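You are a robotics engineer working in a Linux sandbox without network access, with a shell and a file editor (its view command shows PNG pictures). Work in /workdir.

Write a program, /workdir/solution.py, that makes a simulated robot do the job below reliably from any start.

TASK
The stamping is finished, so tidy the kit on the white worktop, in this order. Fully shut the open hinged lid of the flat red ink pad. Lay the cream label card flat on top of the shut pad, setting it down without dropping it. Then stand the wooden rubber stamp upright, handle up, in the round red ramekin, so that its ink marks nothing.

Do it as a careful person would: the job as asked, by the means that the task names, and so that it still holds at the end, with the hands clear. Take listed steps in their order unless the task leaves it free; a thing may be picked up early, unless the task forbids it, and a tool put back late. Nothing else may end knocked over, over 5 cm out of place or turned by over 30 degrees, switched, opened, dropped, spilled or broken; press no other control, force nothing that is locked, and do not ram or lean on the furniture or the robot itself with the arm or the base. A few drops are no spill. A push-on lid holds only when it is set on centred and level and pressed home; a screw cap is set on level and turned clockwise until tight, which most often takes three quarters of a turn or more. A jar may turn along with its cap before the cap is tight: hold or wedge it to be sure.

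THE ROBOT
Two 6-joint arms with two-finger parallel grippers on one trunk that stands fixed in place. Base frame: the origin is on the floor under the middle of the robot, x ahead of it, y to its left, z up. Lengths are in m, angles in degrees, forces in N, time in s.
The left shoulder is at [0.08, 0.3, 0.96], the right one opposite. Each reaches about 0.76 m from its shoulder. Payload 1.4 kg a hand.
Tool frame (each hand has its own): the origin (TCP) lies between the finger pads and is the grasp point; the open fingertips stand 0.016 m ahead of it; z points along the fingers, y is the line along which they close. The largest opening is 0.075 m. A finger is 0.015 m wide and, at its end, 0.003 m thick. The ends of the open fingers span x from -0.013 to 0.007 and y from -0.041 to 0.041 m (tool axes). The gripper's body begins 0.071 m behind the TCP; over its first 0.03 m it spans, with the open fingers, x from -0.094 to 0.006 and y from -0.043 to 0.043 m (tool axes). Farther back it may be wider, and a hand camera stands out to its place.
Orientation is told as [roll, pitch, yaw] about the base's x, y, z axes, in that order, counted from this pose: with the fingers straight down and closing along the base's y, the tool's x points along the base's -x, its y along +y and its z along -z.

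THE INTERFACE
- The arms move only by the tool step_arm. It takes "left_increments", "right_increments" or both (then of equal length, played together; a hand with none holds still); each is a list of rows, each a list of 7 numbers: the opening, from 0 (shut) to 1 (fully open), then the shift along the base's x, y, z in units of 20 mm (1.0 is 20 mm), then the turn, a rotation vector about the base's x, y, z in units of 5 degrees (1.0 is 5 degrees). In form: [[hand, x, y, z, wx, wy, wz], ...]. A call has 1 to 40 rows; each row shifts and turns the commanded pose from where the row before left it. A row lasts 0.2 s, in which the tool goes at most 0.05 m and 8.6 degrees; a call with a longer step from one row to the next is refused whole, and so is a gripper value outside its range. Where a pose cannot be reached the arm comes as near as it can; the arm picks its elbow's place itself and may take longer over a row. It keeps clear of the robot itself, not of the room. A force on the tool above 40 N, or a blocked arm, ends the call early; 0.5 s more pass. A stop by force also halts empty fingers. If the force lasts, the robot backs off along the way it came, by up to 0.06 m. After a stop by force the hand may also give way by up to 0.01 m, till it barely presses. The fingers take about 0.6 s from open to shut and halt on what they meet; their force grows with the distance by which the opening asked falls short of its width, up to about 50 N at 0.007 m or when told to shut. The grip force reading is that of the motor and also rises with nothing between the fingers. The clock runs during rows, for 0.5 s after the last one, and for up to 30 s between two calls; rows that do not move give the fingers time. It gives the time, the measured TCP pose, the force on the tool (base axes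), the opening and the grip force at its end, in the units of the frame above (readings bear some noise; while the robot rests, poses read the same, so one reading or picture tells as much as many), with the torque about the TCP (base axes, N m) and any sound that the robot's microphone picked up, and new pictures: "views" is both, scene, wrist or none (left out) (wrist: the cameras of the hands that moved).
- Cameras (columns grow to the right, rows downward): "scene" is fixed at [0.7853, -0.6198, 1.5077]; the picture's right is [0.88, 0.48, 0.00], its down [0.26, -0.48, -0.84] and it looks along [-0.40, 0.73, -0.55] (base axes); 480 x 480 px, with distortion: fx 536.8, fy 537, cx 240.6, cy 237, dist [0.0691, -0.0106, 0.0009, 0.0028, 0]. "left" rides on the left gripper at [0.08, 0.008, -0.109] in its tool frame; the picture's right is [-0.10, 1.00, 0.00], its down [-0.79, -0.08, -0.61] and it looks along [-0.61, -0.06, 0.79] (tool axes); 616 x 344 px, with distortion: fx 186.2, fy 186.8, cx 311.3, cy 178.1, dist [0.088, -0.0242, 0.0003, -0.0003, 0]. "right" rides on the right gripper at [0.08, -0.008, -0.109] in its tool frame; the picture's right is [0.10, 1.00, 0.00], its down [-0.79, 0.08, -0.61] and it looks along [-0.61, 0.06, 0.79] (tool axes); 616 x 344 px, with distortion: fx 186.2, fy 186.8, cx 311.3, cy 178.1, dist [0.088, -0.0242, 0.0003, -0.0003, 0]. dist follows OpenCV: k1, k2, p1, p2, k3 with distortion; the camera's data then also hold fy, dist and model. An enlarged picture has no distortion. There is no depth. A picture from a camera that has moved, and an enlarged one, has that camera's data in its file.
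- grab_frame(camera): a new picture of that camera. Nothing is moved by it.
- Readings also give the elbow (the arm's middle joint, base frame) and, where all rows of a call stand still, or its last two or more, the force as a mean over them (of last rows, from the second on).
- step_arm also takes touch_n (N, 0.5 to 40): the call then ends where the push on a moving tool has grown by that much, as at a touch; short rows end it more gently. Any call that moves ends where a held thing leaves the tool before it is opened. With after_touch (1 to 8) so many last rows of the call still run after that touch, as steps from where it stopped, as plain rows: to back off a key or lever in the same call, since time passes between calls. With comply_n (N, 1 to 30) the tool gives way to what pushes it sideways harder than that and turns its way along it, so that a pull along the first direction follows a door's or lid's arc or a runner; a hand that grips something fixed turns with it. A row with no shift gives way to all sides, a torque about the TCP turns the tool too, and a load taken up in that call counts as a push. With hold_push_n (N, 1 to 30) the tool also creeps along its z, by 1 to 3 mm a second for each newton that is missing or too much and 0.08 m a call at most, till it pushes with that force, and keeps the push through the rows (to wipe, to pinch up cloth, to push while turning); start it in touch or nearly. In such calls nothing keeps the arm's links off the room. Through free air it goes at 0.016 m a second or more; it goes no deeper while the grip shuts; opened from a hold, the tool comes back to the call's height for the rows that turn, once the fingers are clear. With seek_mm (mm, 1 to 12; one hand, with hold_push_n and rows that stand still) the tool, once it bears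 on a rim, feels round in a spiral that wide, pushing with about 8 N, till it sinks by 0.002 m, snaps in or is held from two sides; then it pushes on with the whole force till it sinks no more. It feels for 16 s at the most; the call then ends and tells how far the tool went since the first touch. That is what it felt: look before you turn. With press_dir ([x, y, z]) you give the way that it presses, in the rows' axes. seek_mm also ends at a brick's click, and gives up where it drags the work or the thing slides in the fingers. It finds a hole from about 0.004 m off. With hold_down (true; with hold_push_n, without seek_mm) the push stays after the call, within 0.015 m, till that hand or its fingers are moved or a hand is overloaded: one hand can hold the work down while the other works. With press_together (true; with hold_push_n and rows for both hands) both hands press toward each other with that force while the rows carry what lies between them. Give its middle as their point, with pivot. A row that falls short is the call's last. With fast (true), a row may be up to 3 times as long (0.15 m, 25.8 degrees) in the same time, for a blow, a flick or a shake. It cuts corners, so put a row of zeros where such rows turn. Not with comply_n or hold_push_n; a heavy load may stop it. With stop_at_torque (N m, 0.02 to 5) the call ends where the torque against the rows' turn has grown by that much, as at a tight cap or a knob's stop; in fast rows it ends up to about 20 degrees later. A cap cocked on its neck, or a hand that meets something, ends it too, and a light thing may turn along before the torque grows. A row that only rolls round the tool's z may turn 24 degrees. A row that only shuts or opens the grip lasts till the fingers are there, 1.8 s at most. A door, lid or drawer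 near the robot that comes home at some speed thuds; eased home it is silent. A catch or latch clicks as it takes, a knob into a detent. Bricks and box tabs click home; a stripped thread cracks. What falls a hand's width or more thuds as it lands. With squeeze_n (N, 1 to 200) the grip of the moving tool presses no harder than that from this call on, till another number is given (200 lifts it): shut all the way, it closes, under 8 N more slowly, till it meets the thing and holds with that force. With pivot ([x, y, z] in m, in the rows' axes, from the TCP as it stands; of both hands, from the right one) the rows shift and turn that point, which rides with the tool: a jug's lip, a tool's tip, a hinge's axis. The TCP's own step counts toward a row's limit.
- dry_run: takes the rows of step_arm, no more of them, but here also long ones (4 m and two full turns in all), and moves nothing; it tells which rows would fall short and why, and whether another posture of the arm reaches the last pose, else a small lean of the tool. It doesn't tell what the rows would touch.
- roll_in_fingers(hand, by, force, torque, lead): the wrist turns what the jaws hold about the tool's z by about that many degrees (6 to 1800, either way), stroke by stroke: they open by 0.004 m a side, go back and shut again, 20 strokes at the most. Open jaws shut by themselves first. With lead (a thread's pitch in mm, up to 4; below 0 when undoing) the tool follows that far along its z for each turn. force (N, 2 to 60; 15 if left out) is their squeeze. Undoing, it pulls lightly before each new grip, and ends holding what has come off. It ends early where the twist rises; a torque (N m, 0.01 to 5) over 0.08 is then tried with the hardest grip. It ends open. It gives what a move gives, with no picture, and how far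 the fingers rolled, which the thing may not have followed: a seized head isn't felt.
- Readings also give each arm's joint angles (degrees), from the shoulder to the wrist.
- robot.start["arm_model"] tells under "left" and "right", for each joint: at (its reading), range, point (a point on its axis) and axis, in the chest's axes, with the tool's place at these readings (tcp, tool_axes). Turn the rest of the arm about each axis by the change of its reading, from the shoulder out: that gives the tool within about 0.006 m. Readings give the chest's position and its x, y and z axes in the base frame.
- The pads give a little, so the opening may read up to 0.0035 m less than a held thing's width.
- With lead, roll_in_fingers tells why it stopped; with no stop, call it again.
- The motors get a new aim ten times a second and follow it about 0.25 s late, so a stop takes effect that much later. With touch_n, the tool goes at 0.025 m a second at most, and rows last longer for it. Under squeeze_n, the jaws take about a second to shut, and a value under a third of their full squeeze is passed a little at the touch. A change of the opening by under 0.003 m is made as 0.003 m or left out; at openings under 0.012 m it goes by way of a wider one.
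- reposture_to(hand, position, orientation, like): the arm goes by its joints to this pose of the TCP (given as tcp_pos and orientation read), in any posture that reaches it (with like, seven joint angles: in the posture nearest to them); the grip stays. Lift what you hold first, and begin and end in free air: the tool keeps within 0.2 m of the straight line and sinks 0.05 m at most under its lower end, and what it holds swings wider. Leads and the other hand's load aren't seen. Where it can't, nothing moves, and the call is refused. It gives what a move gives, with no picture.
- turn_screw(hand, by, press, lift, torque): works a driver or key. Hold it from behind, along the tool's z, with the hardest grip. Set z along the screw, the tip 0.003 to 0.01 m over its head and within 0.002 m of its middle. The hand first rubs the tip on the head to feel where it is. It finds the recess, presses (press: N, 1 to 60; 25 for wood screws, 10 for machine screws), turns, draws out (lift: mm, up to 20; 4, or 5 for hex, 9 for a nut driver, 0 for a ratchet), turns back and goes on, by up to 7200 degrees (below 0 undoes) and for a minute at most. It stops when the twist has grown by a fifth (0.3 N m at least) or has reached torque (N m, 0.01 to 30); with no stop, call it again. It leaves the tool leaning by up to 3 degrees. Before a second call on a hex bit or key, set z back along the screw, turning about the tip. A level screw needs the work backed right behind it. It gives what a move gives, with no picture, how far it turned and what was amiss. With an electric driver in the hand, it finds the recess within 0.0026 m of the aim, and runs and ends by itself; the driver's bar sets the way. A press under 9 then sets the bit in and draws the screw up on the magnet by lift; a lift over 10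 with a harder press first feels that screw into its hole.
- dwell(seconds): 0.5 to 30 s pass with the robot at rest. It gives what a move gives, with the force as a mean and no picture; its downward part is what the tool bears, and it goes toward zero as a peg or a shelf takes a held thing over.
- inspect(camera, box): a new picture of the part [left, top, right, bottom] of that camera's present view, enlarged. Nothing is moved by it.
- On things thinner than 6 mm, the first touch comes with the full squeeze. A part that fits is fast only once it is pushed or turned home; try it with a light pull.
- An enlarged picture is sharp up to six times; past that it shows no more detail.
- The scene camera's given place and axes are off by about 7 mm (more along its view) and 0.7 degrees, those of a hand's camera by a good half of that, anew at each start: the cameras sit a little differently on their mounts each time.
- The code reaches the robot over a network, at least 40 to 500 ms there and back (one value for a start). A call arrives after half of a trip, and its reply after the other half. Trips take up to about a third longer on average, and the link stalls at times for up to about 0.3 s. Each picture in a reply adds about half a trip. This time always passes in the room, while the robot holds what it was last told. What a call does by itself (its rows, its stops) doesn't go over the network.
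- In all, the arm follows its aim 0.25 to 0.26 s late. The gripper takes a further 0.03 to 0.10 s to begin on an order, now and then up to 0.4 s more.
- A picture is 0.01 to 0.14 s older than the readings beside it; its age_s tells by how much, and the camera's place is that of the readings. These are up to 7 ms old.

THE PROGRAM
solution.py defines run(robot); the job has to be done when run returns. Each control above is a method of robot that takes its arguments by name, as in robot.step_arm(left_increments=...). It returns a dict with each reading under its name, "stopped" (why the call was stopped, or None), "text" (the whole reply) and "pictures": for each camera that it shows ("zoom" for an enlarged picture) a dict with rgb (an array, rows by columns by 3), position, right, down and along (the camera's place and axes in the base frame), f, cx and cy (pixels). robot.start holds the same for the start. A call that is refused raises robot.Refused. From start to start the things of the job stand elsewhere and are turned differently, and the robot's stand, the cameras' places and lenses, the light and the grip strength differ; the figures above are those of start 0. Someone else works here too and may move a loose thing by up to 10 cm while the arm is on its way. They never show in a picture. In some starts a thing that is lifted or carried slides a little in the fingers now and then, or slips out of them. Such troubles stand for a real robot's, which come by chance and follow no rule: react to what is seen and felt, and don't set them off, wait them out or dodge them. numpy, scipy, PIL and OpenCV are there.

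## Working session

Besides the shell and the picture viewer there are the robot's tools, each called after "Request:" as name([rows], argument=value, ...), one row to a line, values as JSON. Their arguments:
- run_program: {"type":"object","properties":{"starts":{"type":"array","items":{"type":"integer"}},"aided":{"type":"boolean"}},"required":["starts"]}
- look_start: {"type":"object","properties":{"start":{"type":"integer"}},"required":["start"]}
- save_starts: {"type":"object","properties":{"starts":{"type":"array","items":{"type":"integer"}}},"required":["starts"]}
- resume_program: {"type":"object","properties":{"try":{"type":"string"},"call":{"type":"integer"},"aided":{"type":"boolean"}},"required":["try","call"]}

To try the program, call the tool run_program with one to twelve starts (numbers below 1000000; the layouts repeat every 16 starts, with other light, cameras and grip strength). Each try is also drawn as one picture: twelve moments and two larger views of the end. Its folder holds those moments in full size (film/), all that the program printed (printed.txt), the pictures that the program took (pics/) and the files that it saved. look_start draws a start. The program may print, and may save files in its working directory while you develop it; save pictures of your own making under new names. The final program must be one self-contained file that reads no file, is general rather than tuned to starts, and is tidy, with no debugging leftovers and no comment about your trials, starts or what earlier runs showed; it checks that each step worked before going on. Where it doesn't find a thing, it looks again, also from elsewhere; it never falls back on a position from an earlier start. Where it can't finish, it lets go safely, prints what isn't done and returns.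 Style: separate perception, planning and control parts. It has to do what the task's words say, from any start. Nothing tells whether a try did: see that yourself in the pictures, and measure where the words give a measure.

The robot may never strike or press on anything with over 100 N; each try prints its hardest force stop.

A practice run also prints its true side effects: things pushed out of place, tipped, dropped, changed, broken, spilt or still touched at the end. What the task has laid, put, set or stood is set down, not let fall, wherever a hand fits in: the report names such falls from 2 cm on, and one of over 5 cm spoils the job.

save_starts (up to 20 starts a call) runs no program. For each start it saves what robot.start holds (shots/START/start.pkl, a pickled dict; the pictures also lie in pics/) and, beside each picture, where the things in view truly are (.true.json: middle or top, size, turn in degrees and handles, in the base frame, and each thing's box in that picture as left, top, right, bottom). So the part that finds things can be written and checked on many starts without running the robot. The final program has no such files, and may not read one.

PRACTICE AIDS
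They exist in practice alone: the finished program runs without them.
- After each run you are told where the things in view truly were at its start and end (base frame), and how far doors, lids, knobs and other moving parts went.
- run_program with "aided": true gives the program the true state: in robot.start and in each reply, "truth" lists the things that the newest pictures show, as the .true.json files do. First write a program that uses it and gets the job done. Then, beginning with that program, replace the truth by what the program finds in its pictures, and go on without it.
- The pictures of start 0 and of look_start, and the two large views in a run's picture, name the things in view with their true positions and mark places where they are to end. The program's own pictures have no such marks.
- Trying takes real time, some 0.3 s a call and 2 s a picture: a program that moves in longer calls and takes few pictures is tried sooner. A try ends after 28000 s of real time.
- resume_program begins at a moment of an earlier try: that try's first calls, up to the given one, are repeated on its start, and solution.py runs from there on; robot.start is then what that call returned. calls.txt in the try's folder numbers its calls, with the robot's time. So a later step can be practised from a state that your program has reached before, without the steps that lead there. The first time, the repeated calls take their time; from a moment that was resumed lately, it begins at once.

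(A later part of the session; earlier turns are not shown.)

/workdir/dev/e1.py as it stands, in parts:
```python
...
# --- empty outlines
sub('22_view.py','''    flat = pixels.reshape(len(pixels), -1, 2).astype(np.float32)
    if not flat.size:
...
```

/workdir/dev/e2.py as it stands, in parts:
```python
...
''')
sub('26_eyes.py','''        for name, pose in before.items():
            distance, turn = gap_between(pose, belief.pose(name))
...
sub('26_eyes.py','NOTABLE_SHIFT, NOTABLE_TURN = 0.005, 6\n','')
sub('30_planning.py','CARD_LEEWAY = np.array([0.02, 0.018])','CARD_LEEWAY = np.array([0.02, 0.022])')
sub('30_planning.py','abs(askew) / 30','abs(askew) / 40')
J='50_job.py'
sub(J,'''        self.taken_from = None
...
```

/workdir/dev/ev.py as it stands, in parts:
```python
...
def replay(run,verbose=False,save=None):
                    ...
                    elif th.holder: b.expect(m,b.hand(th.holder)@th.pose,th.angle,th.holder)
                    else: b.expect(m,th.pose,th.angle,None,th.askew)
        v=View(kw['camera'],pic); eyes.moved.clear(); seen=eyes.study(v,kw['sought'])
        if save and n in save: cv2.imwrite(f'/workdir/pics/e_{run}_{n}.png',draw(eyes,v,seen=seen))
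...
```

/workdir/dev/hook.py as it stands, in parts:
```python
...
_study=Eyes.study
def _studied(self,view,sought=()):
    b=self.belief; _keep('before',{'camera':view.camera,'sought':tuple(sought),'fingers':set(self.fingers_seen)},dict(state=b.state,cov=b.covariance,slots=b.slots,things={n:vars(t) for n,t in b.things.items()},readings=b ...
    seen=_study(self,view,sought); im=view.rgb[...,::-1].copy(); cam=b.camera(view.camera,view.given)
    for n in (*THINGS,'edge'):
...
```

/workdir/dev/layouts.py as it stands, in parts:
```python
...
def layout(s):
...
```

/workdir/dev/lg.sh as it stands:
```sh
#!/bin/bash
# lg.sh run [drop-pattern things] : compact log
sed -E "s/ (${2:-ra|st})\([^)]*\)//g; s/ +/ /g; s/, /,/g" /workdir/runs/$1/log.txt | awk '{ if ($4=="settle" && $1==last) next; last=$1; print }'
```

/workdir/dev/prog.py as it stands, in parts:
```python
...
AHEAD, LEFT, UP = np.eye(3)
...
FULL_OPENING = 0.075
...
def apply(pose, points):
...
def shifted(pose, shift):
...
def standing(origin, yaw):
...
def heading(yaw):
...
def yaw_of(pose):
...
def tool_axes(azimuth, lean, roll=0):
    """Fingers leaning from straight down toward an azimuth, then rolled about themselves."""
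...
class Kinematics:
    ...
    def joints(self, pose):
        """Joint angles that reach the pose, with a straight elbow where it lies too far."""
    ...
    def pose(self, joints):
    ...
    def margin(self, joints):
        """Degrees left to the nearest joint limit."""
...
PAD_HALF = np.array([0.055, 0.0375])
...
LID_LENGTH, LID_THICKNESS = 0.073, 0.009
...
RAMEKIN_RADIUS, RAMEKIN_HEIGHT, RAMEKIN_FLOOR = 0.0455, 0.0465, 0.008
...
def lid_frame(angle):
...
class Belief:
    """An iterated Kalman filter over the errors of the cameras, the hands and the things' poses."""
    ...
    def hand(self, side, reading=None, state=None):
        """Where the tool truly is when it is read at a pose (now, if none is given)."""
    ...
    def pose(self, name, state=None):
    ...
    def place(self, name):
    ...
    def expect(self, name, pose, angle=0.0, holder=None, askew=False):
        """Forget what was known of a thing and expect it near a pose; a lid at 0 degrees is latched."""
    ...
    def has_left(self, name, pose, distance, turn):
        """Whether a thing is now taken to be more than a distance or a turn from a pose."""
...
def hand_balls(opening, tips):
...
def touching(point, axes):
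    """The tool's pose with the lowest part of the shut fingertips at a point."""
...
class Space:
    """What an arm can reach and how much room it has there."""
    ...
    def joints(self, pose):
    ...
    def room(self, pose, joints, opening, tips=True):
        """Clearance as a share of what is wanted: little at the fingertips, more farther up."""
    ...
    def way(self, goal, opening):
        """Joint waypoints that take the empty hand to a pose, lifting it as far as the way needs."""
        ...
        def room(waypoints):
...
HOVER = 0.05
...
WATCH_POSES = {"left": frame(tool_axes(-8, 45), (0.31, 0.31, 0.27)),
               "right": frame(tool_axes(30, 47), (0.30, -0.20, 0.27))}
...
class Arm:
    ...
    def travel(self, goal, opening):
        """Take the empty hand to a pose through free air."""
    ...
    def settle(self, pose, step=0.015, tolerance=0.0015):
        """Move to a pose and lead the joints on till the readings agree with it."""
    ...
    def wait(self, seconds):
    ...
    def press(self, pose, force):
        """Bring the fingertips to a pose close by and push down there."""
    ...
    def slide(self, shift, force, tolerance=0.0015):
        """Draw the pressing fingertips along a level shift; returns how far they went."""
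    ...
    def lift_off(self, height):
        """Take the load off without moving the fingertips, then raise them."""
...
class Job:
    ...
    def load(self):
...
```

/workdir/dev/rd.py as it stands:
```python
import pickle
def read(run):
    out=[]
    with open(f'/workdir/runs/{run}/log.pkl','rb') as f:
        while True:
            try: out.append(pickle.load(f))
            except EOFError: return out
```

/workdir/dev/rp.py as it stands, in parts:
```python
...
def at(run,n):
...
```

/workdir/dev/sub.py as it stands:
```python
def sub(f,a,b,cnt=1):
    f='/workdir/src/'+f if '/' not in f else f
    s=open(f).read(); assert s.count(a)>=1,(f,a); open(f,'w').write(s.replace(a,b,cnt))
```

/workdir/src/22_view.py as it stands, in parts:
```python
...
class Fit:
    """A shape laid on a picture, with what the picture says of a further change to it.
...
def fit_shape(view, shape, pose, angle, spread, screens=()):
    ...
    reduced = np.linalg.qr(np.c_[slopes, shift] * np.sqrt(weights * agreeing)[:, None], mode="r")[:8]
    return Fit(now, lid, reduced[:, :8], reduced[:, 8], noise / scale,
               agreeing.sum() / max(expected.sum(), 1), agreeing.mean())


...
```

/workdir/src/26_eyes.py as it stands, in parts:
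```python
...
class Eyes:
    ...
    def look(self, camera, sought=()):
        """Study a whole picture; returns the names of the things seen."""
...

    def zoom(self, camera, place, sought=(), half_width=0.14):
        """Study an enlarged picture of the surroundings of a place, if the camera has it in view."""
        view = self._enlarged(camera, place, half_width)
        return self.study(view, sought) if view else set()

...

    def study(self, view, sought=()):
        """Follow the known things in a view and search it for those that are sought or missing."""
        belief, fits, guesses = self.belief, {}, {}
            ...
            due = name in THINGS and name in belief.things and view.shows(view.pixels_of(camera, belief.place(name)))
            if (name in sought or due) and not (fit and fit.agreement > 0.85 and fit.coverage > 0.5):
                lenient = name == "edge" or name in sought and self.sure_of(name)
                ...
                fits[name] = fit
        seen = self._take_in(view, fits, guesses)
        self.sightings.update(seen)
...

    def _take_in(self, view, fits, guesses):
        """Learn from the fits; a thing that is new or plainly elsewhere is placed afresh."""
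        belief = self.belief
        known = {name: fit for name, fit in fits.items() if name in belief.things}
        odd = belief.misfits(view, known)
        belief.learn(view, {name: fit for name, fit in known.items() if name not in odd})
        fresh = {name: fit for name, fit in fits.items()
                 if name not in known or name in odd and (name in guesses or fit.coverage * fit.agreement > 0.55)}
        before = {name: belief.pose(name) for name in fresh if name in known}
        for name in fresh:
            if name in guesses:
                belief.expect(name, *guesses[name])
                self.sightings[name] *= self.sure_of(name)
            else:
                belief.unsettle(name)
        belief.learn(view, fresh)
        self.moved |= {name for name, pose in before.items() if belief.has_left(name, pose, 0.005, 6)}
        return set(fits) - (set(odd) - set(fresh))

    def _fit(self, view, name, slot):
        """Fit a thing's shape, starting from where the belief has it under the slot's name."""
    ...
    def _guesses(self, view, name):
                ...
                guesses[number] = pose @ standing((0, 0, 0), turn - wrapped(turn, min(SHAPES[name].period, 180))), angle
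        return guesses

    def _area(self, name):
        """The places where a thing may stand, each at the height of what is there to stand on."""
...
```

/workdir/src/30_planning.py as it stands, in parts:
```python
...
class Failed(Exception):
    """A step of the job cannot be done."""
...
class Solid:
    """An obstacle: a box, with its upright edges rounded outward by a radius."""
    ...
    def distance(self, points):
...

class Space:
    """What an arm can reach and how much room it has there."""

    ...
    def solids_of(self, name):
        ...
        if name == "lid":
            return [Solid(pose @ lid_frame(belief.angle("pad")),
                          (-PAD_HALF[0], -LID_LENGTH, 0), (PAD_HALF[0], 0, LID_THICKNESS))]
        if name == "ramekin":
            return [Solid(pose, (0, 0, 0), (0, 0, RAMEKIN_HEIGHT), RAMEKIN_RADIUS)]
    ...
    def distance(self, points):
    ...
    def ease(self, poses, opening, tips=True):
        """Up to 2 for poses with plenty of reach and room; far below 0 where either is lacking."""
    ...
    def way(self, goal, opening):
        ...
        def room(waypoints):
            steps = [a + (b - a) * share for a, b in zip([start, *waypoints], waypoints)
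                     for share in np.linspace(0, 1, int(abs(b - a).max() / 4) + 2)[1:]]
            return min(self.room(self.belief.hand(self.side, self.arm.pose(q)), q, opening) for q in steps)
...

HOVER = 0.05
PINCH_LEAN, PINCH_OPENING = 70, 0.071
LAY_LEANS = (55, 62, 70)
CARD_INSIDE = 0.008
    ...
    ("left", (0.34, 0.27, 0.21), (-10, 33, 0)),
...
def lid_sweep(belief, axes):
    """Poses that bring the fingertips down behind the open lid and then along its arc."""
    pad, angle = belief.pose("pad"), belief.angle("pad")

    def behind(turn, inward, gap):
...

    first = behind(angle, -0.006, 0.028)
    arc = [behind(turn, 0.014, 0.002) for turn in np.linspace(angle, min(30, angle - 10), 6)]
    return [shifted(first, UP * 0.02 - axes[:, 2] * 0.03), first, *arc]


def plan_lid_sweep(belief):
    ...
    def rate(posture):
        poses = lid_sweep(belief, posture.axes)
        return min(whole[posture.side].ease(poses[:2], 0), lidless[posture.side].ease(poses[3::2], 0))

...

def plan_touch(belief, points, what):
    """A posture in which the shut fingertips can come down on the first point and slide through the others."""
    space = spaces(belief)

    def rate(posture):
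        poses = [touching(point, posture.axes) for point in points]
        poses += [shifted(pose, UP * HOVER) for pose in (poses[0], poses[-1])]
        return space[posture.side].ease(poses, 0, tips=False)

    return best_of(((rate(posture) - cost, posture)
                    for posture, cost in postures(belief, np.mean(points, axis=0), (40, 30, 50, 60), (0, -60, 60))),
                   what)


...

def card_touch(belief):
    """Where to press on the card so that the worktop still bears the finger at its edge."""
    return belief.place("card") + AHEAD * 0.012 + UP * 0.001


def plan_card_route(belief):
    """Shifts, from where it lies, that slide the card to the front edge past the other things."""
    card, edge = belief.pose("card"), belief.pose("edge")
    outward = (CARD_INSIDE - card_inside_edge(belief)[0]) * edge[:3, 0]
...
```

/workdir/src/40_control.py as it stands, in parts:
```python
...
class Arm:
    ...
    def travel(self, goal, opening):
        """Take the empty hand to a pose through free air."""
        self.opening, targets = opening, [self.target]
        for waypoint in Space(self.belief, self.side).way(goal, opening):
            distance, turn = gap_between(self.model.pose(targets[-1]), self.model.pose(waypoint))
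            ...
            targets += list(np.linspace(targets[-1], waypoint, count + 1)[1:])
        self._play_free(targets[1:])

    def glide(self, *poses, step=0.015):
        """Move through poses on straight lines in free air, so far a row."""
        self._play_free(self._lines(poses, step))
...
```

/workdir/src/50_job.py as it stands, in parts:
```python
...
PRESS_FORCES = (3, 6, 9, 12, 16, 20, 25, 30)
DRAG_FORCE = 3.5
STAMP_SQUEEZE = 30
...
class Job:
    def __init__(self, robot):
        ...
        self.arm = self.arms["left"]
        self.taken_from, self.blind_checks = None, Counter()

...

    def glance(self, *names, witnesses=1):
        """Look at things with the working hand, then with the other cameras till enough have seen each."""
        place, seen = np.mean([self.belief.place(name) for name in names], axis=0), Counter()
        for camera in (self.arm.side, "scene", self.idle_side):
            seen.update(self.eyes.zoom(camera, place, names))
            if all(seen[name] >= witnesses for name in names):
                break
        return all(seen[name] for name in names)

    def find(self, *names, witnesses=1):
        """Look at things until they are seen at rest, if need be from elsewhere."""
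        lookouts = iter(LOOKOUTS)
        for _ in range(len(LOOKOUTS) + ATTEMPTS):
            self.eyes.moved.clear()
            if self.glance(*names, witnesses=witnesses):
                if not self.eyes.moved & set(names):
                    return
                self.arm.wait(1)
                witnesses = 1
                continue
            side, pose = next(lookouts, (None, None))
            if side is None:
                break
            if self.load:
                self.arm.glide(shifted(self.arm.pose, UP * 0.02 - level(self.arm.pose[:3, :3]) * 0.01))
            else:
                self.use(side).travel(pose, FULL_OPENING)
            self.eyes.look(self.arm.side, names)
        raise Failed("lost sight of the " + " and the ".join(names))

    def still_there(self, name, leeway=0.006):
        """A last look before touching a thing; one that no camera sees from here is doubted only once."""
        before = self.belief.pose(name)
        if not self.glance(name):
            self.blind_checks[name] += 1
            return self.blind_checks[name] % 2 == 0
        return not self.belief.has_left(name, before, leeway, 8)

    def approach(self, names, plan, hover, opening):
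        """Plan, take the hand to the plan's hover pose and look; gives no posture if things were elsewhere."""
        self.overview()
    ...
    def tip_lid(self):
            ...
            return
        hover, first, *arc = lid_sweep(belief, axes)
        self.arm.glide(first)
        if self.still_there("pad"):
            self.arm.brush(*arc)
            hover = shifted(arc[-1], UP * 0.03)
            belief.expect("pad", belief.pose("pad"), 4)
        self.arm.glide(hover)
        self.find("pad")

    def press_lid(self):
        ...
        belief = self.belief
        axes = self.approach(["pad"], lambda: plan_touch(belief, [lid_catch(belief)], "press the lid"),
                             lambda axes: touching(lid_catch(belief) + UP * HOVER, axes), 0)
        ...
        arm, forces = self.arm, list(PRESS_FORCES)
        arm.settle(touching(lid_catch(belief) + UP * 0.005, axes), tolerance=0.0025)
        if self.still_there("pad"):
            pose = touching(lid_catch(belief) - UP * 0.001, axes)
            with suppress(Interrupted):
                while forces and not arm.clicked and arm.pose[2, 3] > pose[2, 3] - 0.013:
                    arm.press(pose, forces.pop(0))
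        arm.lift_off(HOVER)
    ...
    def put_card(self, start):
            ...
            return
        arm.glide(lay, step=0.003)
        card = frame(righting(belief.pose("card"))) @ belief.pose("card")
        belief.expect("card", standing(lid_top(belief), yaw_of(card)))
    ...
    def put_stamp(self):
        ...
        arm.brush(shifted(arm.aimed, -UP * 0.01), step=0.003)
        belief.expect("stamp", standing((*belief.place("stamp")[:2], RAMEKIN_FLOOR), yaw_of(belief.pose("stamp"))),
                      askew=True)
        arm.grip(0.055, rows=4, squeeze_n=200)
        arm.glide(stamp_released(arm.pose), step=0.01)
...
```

```bash
cd /workdir/dev; export OMP_NUM_THREADS=1 OPENBLAS_NUM_THREADS=1; ./lg.sh 017_start101 'ra|st' | grep -v '^ v' | awk '{k=$(NF-2) $NF; if (k!=last) {print prev; print}; last=k; prev=$0}' | cut -c1-150 | head -12
python3 - <<'E'
from prog import *
import pickle
b=Belief(pickle.load(open('/workdir/shots/0/start.pkl','rb')))
sp=Space(b,'right',('other hand',))
for lean,roll in [(30,0),(35,0),(40,0),(44,0),(46,0),(48,0),(50,0),(48,15),(50,15),(52,20),(50,60),(60,60),(60,90)]:
    ok=[]
    for r in np.arange(.3,.75,.005):
        p=sp.arm.foot*(1,1,0)+heading(30)*r; po=touching(p+UP*.001,tool_axes(30,lean,roll))
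        j=sp.joints(po); j2=sp.joints(shifted(po,UP*HOVER))
        if min(sp.arm.margin(j),sp.arm.margin(j2))>3: ok.append(r)
    p=sp.arm.foot*(1,1,0)+heading(30)*.5; po=touching(p+UP*.001,tool_axes(30,lean,roll)); hb=hand_balls(0,False)
    print(lean,roll,round(min(ok),3),round(max(ok),3),'room',round(sp.room(po,sp.joints(po),0,False),2),'cam gap',((apply(po,hb[:,:3])[:,2]-hb[:,3])[-1]*1000).round())
print(sp.arm.lengths,sp.arm.foot,sp.arm.low,sp.arm.high)
from layouts import layout
print([np.round(layout(n)['label card']['centre'][:2],2).tolist() for n in range(16)])
E
```

```text
 1 2s l glide tip[280,302,90] err[-1.7,-0.5,0.0] w75.0 T pa(526,176,0,y-142,t0) ca(553,48,1,y146,t0) lid92.2
 146 281s l glide tip[507,55,59] err[0.7,1.5,3.8] w0.0 T pa(526,176,0,y-142,t0) ca(509,59,1,y144,t0) lid92.2
 148 285s l travel tip[318,307,260] err[-2.4,-1.1,0.3] w74.7 T pa(530,180,0,y-140,t0) ca(509,59,1,y144,t0) lid83.1
30 0 0.3 0.55 room 2.44 cam gap 61.0
35 0 0.3 0.575 room 1.95 cam gap 49.0
40 0 0.3 0.6 room 1.44 cam gap 36.0
44 0 0.3 0.62 room 1.02 cam gap 25.0
46 0 0.3 0.63 room 0.81 cam gap 20.0
48 0 0.3 0.64 room 0.59 cam gap 15.0
50 0 0.3 0.65 room 0.37 cam gap 9.0
48 15 0.3 0.645 room 0.69 cam gap 17.0
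50 15 0.3 0.655 room 0.48 cam gap 12.0
52 20 0.3 0.665 room 0.34 cam gap 8.0
50 60 0.3 0.67 room 1.61 cam gap 42.0
60 60 0.3 0.715 room 0.74 cam gap 18.0
60 90 0.3 0.73 room 0.68 cam gap 53.0
[0.26403504 0.25223134 0.07394697] [ 0.06   -0.2999  0.96  ] [-148.00035202  -87.98746936   12.          -74.25884785  -88.00101214
 -117.99494977] [172.99964798 118.01253064 161.2367652  101.74115215  87.99898786
 118.00505023]
[[0.42, 0.06], [0.5, 0.11], [0.46, 0.03], [0.54, -0.04], [0.45, -0.02], [0.55, 0.05], [0.54, -0.04], [0.43, 0.08], [0.46, 0.11], [0.54, -0.02], [0.44, 0.06], [0.55, -0.04], [0.45, -0.01], [0.52, 0.1], [0.54, -0.05], [0.46, -0.05]]
```

```bash
cd /workdir/dev; export OMP_NUM_THREADS=1 OPENBLAS_NUM_THREADS=1; cat rp.py | head -40; python3 - <<'E'
from rp import *
eyes=at('017_start101',147)
eyes=eyes[0] if isinstance(eyes,tuple) else eyes
b=eyes.belief if hasattr(eyes,'belief') else eyes
sp=Space(b,'left'); h=b.hand('left'); q=sp.arm.joints(b.readings['left'])
print('room shut',sp.room(h,q,0),'open',sp.room(h,q,.075))
w=sp.way(WATCH_POSES['left'],.075); print(q.round(),[x.round() for x in w])
for op in (0,.075):
    print([round(sp.room(b.hand('left',sp.arm.pose(x)),x,op),2) for a,c in zip([q,*w],w) for x in np.linspace(a,c,8)])
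E
```

```text
# replay helper: views(run) yields (call number, View, sought, eyes restored to the logged belief before that view)
from vis import *
from rd import read
def views(run):
    L=read(run); n=0; pic=None
    for k,kw,rep in L:
        if k=='start': start=rep; continue
        if k!='before':
            n+=1
            if k=='grab_frame': pic=rep['pictures'][kw['camera']]
            if k=='inspect': pic=rep['pictures']['zoom']
            continue
        def make(kw=kw,rep=rep,pic=pic):
            eyes=Eyes(Fake(start)); b=eyes.belief
            b.state,b.covariance,b.slots,b.readings=rep['state'].copy(),rep['cov'].copy(),dict(rep['slots']),dict(rep['readings'])
            b.things={m:Thing(**t) for m,t in rep['things'].items()}
            return eyes,View(kw['camera'],pic),kw['sought']
        yield n,make
def at(run,n):
    return next(m for k,m in views(run) if k==n)()
def est(b):
    o=''
    for n in THINGS:
        if n in b.things:
            p=b.pose(n); o+=f" {n[:2]}({p[0,3]*1000:.0f},{p[1,3]*1000:.0f},{p[2,3]*1000:.0f},y{yaw_of(p):.0f},t{tilt_of(p):.0f})"
    if 'pad' in b.things: o+=f" lid{b.angle('pad'):.1f}"
    if 'edge' in b.things: o+=f" e{b.place('edge')[0]*1000:.0f}"
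    return o
def tries(eyes,view,name):
    for g in eyes._guesses(view,name):
        eyes.belief.expect('guess',*g); f=eyes._fit(view,name,'guess')
        cam=eyes.belief.camera(view.camera,view.given)
        s=f"  guess {(g[0][:3,3]*1000).round()} y{yaw_of(g[0]):.0f} a{g[1]}"
        if f: p=cam@f.pose; s+=f" -> {(p[:3,3]*1000).round()} y{yaw_of(p):.0f} t{tilt_of(p):.0f} a{f.angle:.0f} agr {f.agreement:.2f} cov {f.coverage:.2f} misfit {eyes.belief.misfits(view,{'guess':f})}"
        print(s)
def picture(eyes,view,name,slot='guess',zoom=5,f=None):
    "fit + per point status crop; green agree, yellow hidden, blue not found, magenta found elsewhere"
    f=f or eyes._fit(view,name,slot); sh=SHAPES[name]
    l=sh.outline(view,f.pose,f.angle); sc=view.pixels_per_mm(apply(f.pose,l.points))
    shift,found=view.edges(sh,l,int(max(3,2*sc))); hid=view.hides(sh,l); ok=found&(abs(shift)<2.5*np.hypot(.4,.35*sc)+.3)
room shut 3.5796733075828193 open 0.26432470826678856
[-35.  26.  64.  52.  23.  26.] [array([  7., -21.,  67.,  88.,  -9., -11.])]
[np.float64(3.58), np.float64(1.69), np.float64(6.79), np.float64(8.27), np.float64(9.69), np.float64(11.08), np.float64(12.29), np.float64(13.27)]
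[np.float64(0.26), np.float64(4.05), np.float64(6.7), np.float64(8.27), np.float64(9.69), np.float64(11.08), np.float64(12.29), np.float64(13.27)]
```

```bash
cd /workdir/dev
python3 - <<'E'
from sub import sub
# --- travel: narrow fingers on the way
sub('40_control.py','''        """Take the empty hand to a pose through free air."""
        self.opening, targets = opening, [self.target]
        for waypoint in Space(self.belief, self.side).way(goal, opening):''','''        """Take the empty hand to a pose through free air; the fingers shut before the way or open after it."""
        if opening < self.opening:
            self.grip(opening)
        targets = [self.target]
        for waypoint in Space(self.belief, self.side).way(goal, self.opening):''')
sub('40_control.py','''        self._play_free(targets[1:])
''','''        self._play_free(targets[1:])
        if opening > self.opening:
            self.grip(opening)
''')
sub('30_planning.py','int(abs(b - a).max() / 4) + 2','int(abs(b - a).max() / 2.5) + 2')
# --- lid sweep with a second look
sub('30_planning.py','''    """Poses that bring the fingertips down behind the open lid and then along its arc."""
    pad, angle = belief.pose("pad"), belief.angle("pad")
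''','''    """Poses that bring the fingertips over the open lid, down behind it and then along its arc."""
    pad, angle, lid = belief.pose("pad"), belief.angle("pad"), lid_solid(belief)
''')
sub('30_planning.py','''    first = behind(angle, -0.006, 0.028)
    arc = [behind(turn, 0.014, 0.002) for turn in np.linspace(angle, min(30, angle - 10), 6)]
    return [shifted(first, UP * 0.02 - axes[:, 2] * 0.03), first, *arc]
''','''    for gap in np.arange(0.012, 0.05, 0.003):
        ready = behind(angle, 0.012, gap)
        if lid.distance(apply(ready, hand_balls(0, True)[:, :3])).min() > 0.009:
            break
    arc = [behind(turn, 0.014, 0.002) for turn in np.linspace(angle, min(30, angle - 10), 6)]
    return [shifted(ready, UP * 0.04 - axes[:, 2] * 0.035), shifted(ready, UP * 0.022), ready, *arc]
''')
sub('30_planning.py','whole[posture.side].ease(poses[:2], 0), lidless[posture.side].ease(poses[3::2], 0)','whole[posture.side].ease(poses[:3], 0), lidless[posture.side].ease(poses[4::2], 0)')
sub('30_planning.py','''            return [Solid(pose @ lid_frame(belief.angle("pad")),
                          (-PAD_HALF[0], -LID_LENGTH, 0), (PAD_HALF[0], 0, LID_THICKNESS))]
''','''            return [lid_solid(belief)]
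''')
sub('30_planning.py','''class Space:''','''def lid_solid(belief):
    return Solid(belief.pose("pad") @ lid_frame(belief.angle("pad")),
                 (-PAD_HALF[0], -LID_LENGTH, 0), (PAD_HALF[0], 0, LID_THICKNESS))


class Space:''')
sub('50_job.py','''        hover, first, *arc = lid_sweep(belief, axes)
        self.arm.glide(first)
        if self.still_there("pad"):
            self.arm.brush(*arc)
            hover = shifted(arc[-1], UP * 0.03)
            belief.expect("pad", belief.pose("pad"), 4)
        self.arm.glide(hover)
        self.find("pad")
''','''        _, over, ready, *arc = lid_sweep(belief, axes)
        for pose in (over, ready):
            self.arm.glide(pose)
            if not self.still_there("pad"):
                break
        else:
            self.arm.brush(*arc, step=0.008)
            belief.expect("pad", belief.pose("pad"), 4)
        self.arm.glide(shifted(self.arm.aimed, UP * 0.035), step=0.035)
        self.find("pad")
''')
# --- touches
sub('30_planning.py','''def plan_touch(belief, points, what):
    """A posture in which the shut fingertips can come down on the first point and slide through the others."""
    space = spaces(belief)

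    def rate(posture):
        poses = [touching(point, posture.axes) for point in points]
        poses += [shifted(pose, UP * HOVER) for pose in (poses[0], poses[-1])]
        return space[posture.side].ease(poses, 0, tips=False)

    return best_of(((rate(posture) - cost, posture)
                    for posture, cost in postures(belief, np.mean(points, axis=0), (40, 30, 50, 60), (0, -60, 60))),
                   what)
''','''def touches(belief, points, leans, rolls):
    """Rated postures in which the shut fingertips come down on the first point and slide through the others."""
    space = spaces(belief)
    for posture, cost in postures(belief, np.mean(points, axis=0), leans, rolls):
        poses = [touching(point, posture.axes) for point in points]
        poses += [shifted(pose, UP * HOVER) for pose in (poses[0], poses[-1])]
        yield space[posture.side].ease(poses, 0, tips=False) - cost, posture


def plan_lid_press(belief):
    return best_of(touches(belief, [lid_catch(belief)], (40, 30, 50, 60), (0, -60, 60)), "press the lid")
''')
sub('30_planning.py','''def card_touch(belief):
    """Where to press on the card so that the worktop still bears the finger at its edge."""
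    return belief.place("card") + AHEAD * 0.012 + UP * 0.001


def plan_card_route(belief):
    """Shifts, from where it lies, that slide the card to the front edge past the other things."""
''','''def card_touch(belief, drag):
    return belief.place("card") + AHEAD * drag.beyond + UP * 0.001


def card_drag_route(belief, drag):
    """As much of the card's route as one drag is to cover."""
    route, left = [np.zeros(3)], drag.longest
    for goal in card_route(belief):
        leg = np.linalg.norm(goal - route[-1])
        if left > 0.005:
            route.append(route[-1] + (goal - route[-1]) * min(1, left / max(leg, 1e-6)))
        left -= leg
    return route[1:]


def plan_card_drag(belief):
    """A posture and a kind of drag; the hand is not rolled, because only the ends of the pads grip the card."""
    rated = []
    for rank, drag in enumerate(DRAGS):
        spots = [card_touch(belief, drag) + shift for shift in (0, *card_drag_route(belief, drag))]
        rated += [(rating - 0.4 * rank, Posture(posture.side, posture.axes, drag))
                  for rating, posture in touches(belief, spots, (40, 35, 30, 44, 47, 50), (0,))]
    return best_of(rated, "slide the card")


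def card_route(belief):
    """Shifts, from where it lies, that slide the card to the front edge past the other things."""
''')
E
grep -n "Posture\|\.axes" ../src/50_job.py
```

```text
143:        goal = hover(posture.axes)
149:        return None if elsewhere or strayed else posture.axes
```

```bash
cd /workdir/dev; python3 - <<'E'
from sub import sub
import re
s=open('/workdir/src/30_planning.py').read()
a=s.index('def card_touch(belief, drag):'); b=s.index('def card_route(belief):')
s=s[:a]+'''def card_touch(belief):
    """Where to press on the card: past its middle, so that the worktop bears the finger to the end, if in reach."""
    spot = belief.place("card") + AHEAD * 0.012 + UP * 0.001
    distance = min(np.linalg.norm((spot - arm.foot)[:2]) for arm in belief.arms.values())
    return spot - AHEAD * np.clip(distance - DRAG_REACH, 0, 0.028)


def card_drag(belief):
    """As much of the card's route as the fingertips can cover before they creep off it."""
    route, left = [np.zeros(3)], 0.09 + 4 * (card_touch(belief) - belief.place("card"))[0]
    for goal in card_route(belief):
        leg = np.linalg.norm(goal - route[-1])
        if left > 0.005:
            route.append(route[-1] + (goal - route[-1]) * min(1, left / max(leg, 1e-6)))
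        left -= leg
    return route[1:]


def plan_card_drag(belief):
    """The hand is not rolled, so that the ends of both pads bear on the card."""
    spots = [card_touch(belief) + shift for shift in (0, *card_drag(belief))]
    return best_of(touches(belief, spots, (40, 35, 30, 44, 47, 50), (0,)), "slide the card")


'''+s[b:]
s=s.replace('HOVER = 0.05\n','HOVER = 0.05\nDRAG_REACH = 0.61\n')
open('/workdir/src/30_planning.py','w').write(s)

sub('50_job.py','''        belief = self.belief

        def plan():
            spots = [card_touch(belief) + shift for shift in (0, *plan_card_route(belief))]
            return plan_touch(belief, spots, "slide the card")

        axes = self.approach(["card"], plan, lambda axes: touching(card_touch(belief) + UP * HOVER, axes), 0)
        if axes is None:
            return
        self.arm.settle(touching(card_touch(belief) + UP * 0.005, axes), tolerance=0.0025)
        self.arm.press(touching(card_touch(belief), axes), DRAG_FORCE)
        gone = np.zeros(3)
        for shift in plan_card_route(belief) if self.still_there("card", 0.008) else []:
            gone += self.arm.slide(shift - gone, DRAG_FORCE)
        self.arm.lift_off(HOVER)
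        belief.expect("card", shifted(belief.pose("card"), gone))
        self.find("card")
''','''        belief = self.belief
        axes = self.approach(["card"], lambda: plan_card_drag(belief),
                             lambda axes: touching(card_touch(belief) + UP * HOVER, axes), 0)
        if axes is None:
            return
        arm, start, route, gone = self.arm, belief.place("card"), card_drag(belief), np.zeros(3)
        arm.settle(touching(card_touch(belief) + UP * 0.005, axes), tolerance=0.0025)
        arm.press(touching(card_touch(belief), axes), self.drag_force)
        for shift in route if self.still_there("card") else []:
            gone += arm.slide(shift - gone, self.drag_force)
        arm.lift_off(HOVER)
        belief.expect("card", shifted(belief.pose("card"), 0.9 * gone))
        self.find("card")
        if np.linalg.norm(belief.place("card") - start) < 0.6 * np.linalg.norm(gone) - 0.003:
            self.drag_force = min(self.drag_force + 2, 2 * DRAG_FORCE)
''')
sub('50_job.py','DRAG_FORCE = 3.5','DRAG_FORCE = 5')
sub('50_job.py','self.taken_from, self.blind_checks = None, Counter()','self.taken_from, self.doubts, self.drag_force = None, Counter(), DRAG_FORCE')
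sub('50_job.py','lambda: plan_touch(belief, [lid_catch(belief)], "press the lid"),','lambda: plan_lid_press(belief),')

# --- looking
s=open('/workdir/src/50_job.py').read()
a=s.index('    def glance(self'); b=s.index('    def approach(self')
s=s[:a]+'''    def glance(self, *names, witnesses=1):
        """Look with the working hand, then with the other cameras till enough have seen each thing.

        Returns the things that none saw. What one camera sees in its place is not sought by the next.
        """
        place, seen = np.mean([self.belief.place(name) for name in names], axis=0), Counter()
        self.eyes.moved.clear()
        for camera in (self.arm.side, "scene", self.idle_side):
            seen.update(self.eyes.zoom(camera, place, names, vouched=set(seen) - self.eyes.moved))
            if all(seen[name] >= witnesses for name in names):
                break
        return [name for name in names if not seen[name]]

    def find(self, *names, witnesses=1):
        """Look at things until they are seen at rest, if need be from elsewhere and all over the worktop."""
        misses = 0
        for _ in range(len(LOOKOUTS) + ATTEMPTS):
            missing = self.glance(*names, witnesses=witnesses)
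            if not missing:
                if not self.eyes.moved & set(names):
                    return
                self.arm.wait(1)
                witnesses = 1
                continue
            if misses == len(LOOKOUTS):
                break
            if misses:
                self.eyes.forget(missing)
            if self.load:
                self.arm.glide(shifted(self.arm.pose, UP * 0.02 - level(self.arm.pose[:3, :3]) * 0.01))
            else:
                side, pose = LOOKOUTS[misses]
                self.use(side).travel(pose, FULL_OPENING)
            self.eyes.look(self.arm.side, missing)
            misses += 1
        raise Failed("lost sight of the " + " and the ".join(names))

    def still_there(self, name, leeway=0.008):
        """A last look before touching a thing; each doubt about it that has come up widens the leeway."""
        before, doubts = self.belief.pose(name), self.doubts[name]
        if self.glance(name):
            there = doubts % 2 == 1
        else:
            there = not self.belief.has_left(name, before, leeway + 0.002 * doubts, 8 + doubts)
        self.doubts[name] += not there
        return there

'''+s[b:]
open('/workdir/src/50_job.py','w').write(s)

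sub('50_job.py','''        arm.settle(touching(lid_catch(belief) + UP * 0.005, axes), tolerance=0.0025)
        if self.still_there("pad"):
            pose = touching(lid_catch(belief) - UP * 0.001, axes)
''','''        pose = touching(lid_catch(belief) - UP * 0.001, axes)
        arm.settle(shifted(pose, UP * 0.006), tolerance=0.0025)
        if self.still_there("pad", 0.011):
''')
sub('50_job.py','        arm.glide(lay, step=0.003)\n','        arm.settle(shifted(lay, -UP * 0.001), step=0.003, tolerance=0.002)\n')
sub('50_job.py','''        belief.expect("stamp", standing((*belief.place("stamp")[:2], RAMEKIN_FLOOR), yaw_of(belief.pose("stamp"))),
                      askew=True)
''','''        belief.expect("stamp", standing((*belief.place("stamp")[:2], RAMEKIN_FLOOR), yaw_of(belief.pose("stamp"))))
''')

sub('26_eyes.py','''    def zoom(self, camera, place, sought=(), half_width=0.14):''','''    def forget(self, names):
        """Have things sought all over the worktop again."""
        for name in names:
            self.sightings[name] = 0

    def zoom(self, camera, place, sought=(), vouched=(), half_width=0.14):''')
sub('26_eyes.py','return self.study(view, sought) if view else set()','return self.study(view, sought, vouched) if view else set()')
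sub('26_eyes.py','''    def study(self, view, sought=()):
        """Follow the known things in a view and search it for those that are sought or missing."""''','''    def study(self, view, sought=(), vouched=()):
        """Follow the known things in a view; search it for those that are sought or missing and not vouched for."""''')
sub('26_eyes.py','''            if (name in sought or due) and not (fit and fit.agreement > 0.85 and fit.coverage > 0.5):''','''            plain = fit and fit.agreement > 0.85 and fit.coverage > 0.5
            if (name in sought or due) and name not in vouched and not plain:''')
sub('26_eyes.py','self._take_in(view, fits, guesses)','self._take_in(view, fits, guesses, vouched)')
sub('26_eyes.py','def _take_in(self, view, fits, guesses):','def _take_in(self, view, fits, guesses, vouched):')
sub('26_eyes.py','''        fresh = {name: fit for name, fit in fits.items()
                 if name not in known or name in odd and (name in guesses or fit.coverage * fit.agreement > 0.55)}''','''        fresh = {name: fit for name, fit in fits.items() if name not in known
                 or name in odd and name not in vouched and (name in guesses or fit.coverage * fit.agreement > 0.55)}''')
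sub('22_view.py','''               agreeing.sum() / max(expected.sum(), 1), agreeing.mean())''','''               agreeing.sum() / max(expected.sum(), 1), agreeing.sum() / max((~screened).sum(), 0.6 * len(screened)))''')
sub('/workdir/dev/hook.py','def _studied(self,view,sought=()):','def _studied(self,view,sought=(),vouched=()):')
sub('/workdir/dev/hook.py',"'sought':tuple(sought),","'sought':tuple(sought),'vouched':tuple(vouched),")
sub('/workdir/dev/hook.py','seen=_study(self,view,sought)','seen=_study(self,view,sought,vouched)')
E
grep -n "screened" ../src/22_view.py
```

```text
162:        screened = np.any([screen.covers(line.pixels, margin=3) for screen in screens], axis=0)
164:        found &= ~screened
176:    expected = agreeing | ~(screened | view.hides(shape, line))
179:               agreeing.sum() / max(expected.sum(), 1), agreeing.sum() / max((~screened).sum(), 0.6 * len(screened)))
```

```bash
cd /workdir/dev; export OMP_NUM_THREADS=1 OPENBLAS_NUM_THREADS=1; python3 - <<'E'
from sub import sub
sub('22_view.py','''    return Fit(now, lid, reduced[:, :8], reduced[:, 8], noise / scale,
               agreeing.sum() / max(expected.sum(), 1), agreeing.sum() / max((~screened).sum(), 0.6 * len(screened)))''','''    in_sight = max(len(found) - screened.sum(), 0.6 * len(found))
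    return Fit(now, lid, reduced[:, :8], reduced[:, 8], noise / scale,
               agreeing.sum() / max(expected.sum(), 1), agreeing.sum() / in_sight)''')
sub('50_job.py','''        """A last look before touching a thing; each doubt about it that has come up widens the leeway."""
        before, doubts = self.belief.pose(name), self.doubts[name]
        if self.glance(name):
            there = doubts % 2 == 1
        else:
            there = not self.belief.has_left(name, before, leeway + 0.002 * doubts, 8 + doubts)
        self.doubts[name] += not there
        return there
''','''        """A last look before touching a thing. One that no camera sees from here is doubted only once."""
        before, alarms = self.belief.pose(name), self.alarms[name]
        if self.glance(name):
            self.unseen ^= {name}
            return name not in self.unseen
        gone = self.belief.has_left(name, before, leeway + 0.002 * alarms, 8 + alarms)
        self.alarms[name] += gone
        self.unseen.discard(name)
        return not gone
''')
sub('50_job.py','self.taken_from, self.doubts, self.drag_force = None, Counter(), DRAG_FORCE','''self.taken_from, self.drag_force = None, DRAG_FORCE
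        self.alarms, self.unseen = Counter(), set()''')
sub('26_eyes.py','''        return guesses

    def _area''','''        if name == "stamp" and known and "ramekin" in belief.things:
            guesses += [(standing(belief.place("ramekin") + UP * RAMEKIN_FLOOR, yaw), 0) for yaw in range(0, 180, 45)]
        return guesses

    def _area''')
sub('/workdir/dev/ev.py',"seen=eyes.study(v,kw['sought'])","seen=eyes.study(v,kw['sought'],kw.get('vouched',()))")
sub('/workdir/dev/ev.py',"else: b.expect(m,th.pose,th.angle,None,th.askew)","else: b.expect(m,th.pose,th.angle)")
E
./build.sh dev/hook.py; timeout 550 python3 mock.py 0 3 7 11 2>&1 | tail -20
```

```text
Done: the pad is shut, the card lies on it and the stamp stands in the ramekin.
tip14 press26 drag35 pinch45 put56 grasp68 put79 review100 calls 107 sim 108s real 17s
   card [-3. -4. 18.] stamp [-0.  0.  8.] lid 0
Done: the pad is shut, the card lies on it and the stamp stands in the ramekin.
tip22 press35 drag44 drag58 pinch71 put80 grasp92 put102 review121 calls 128 sim 134s real 22s
   card [-1. -6. 18.] stamp [-0. -0.  8.] lid 0
Done: the pad is shut, the card lies on it and the stamp stands in the ramekin.
tip22 press35 drag44 pinch54 put63 grasp75 put85 review106 calls 113 sim 116s real 18s
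   card [ 7.  6. 18.] stamp [-0.  0.  8.] lid 0
Done: the pad is shut, the card lies on it and the stamp stands in the ramekin.
tip14 press26 drag35 drag50 pinch63 put74 grasp86 put97 put110 put117 put130 put137 review158 calls 165 sim 155s real 25s
   card [-9.  1. 18.] stamp [-0.  0.  8.] lid 0
```

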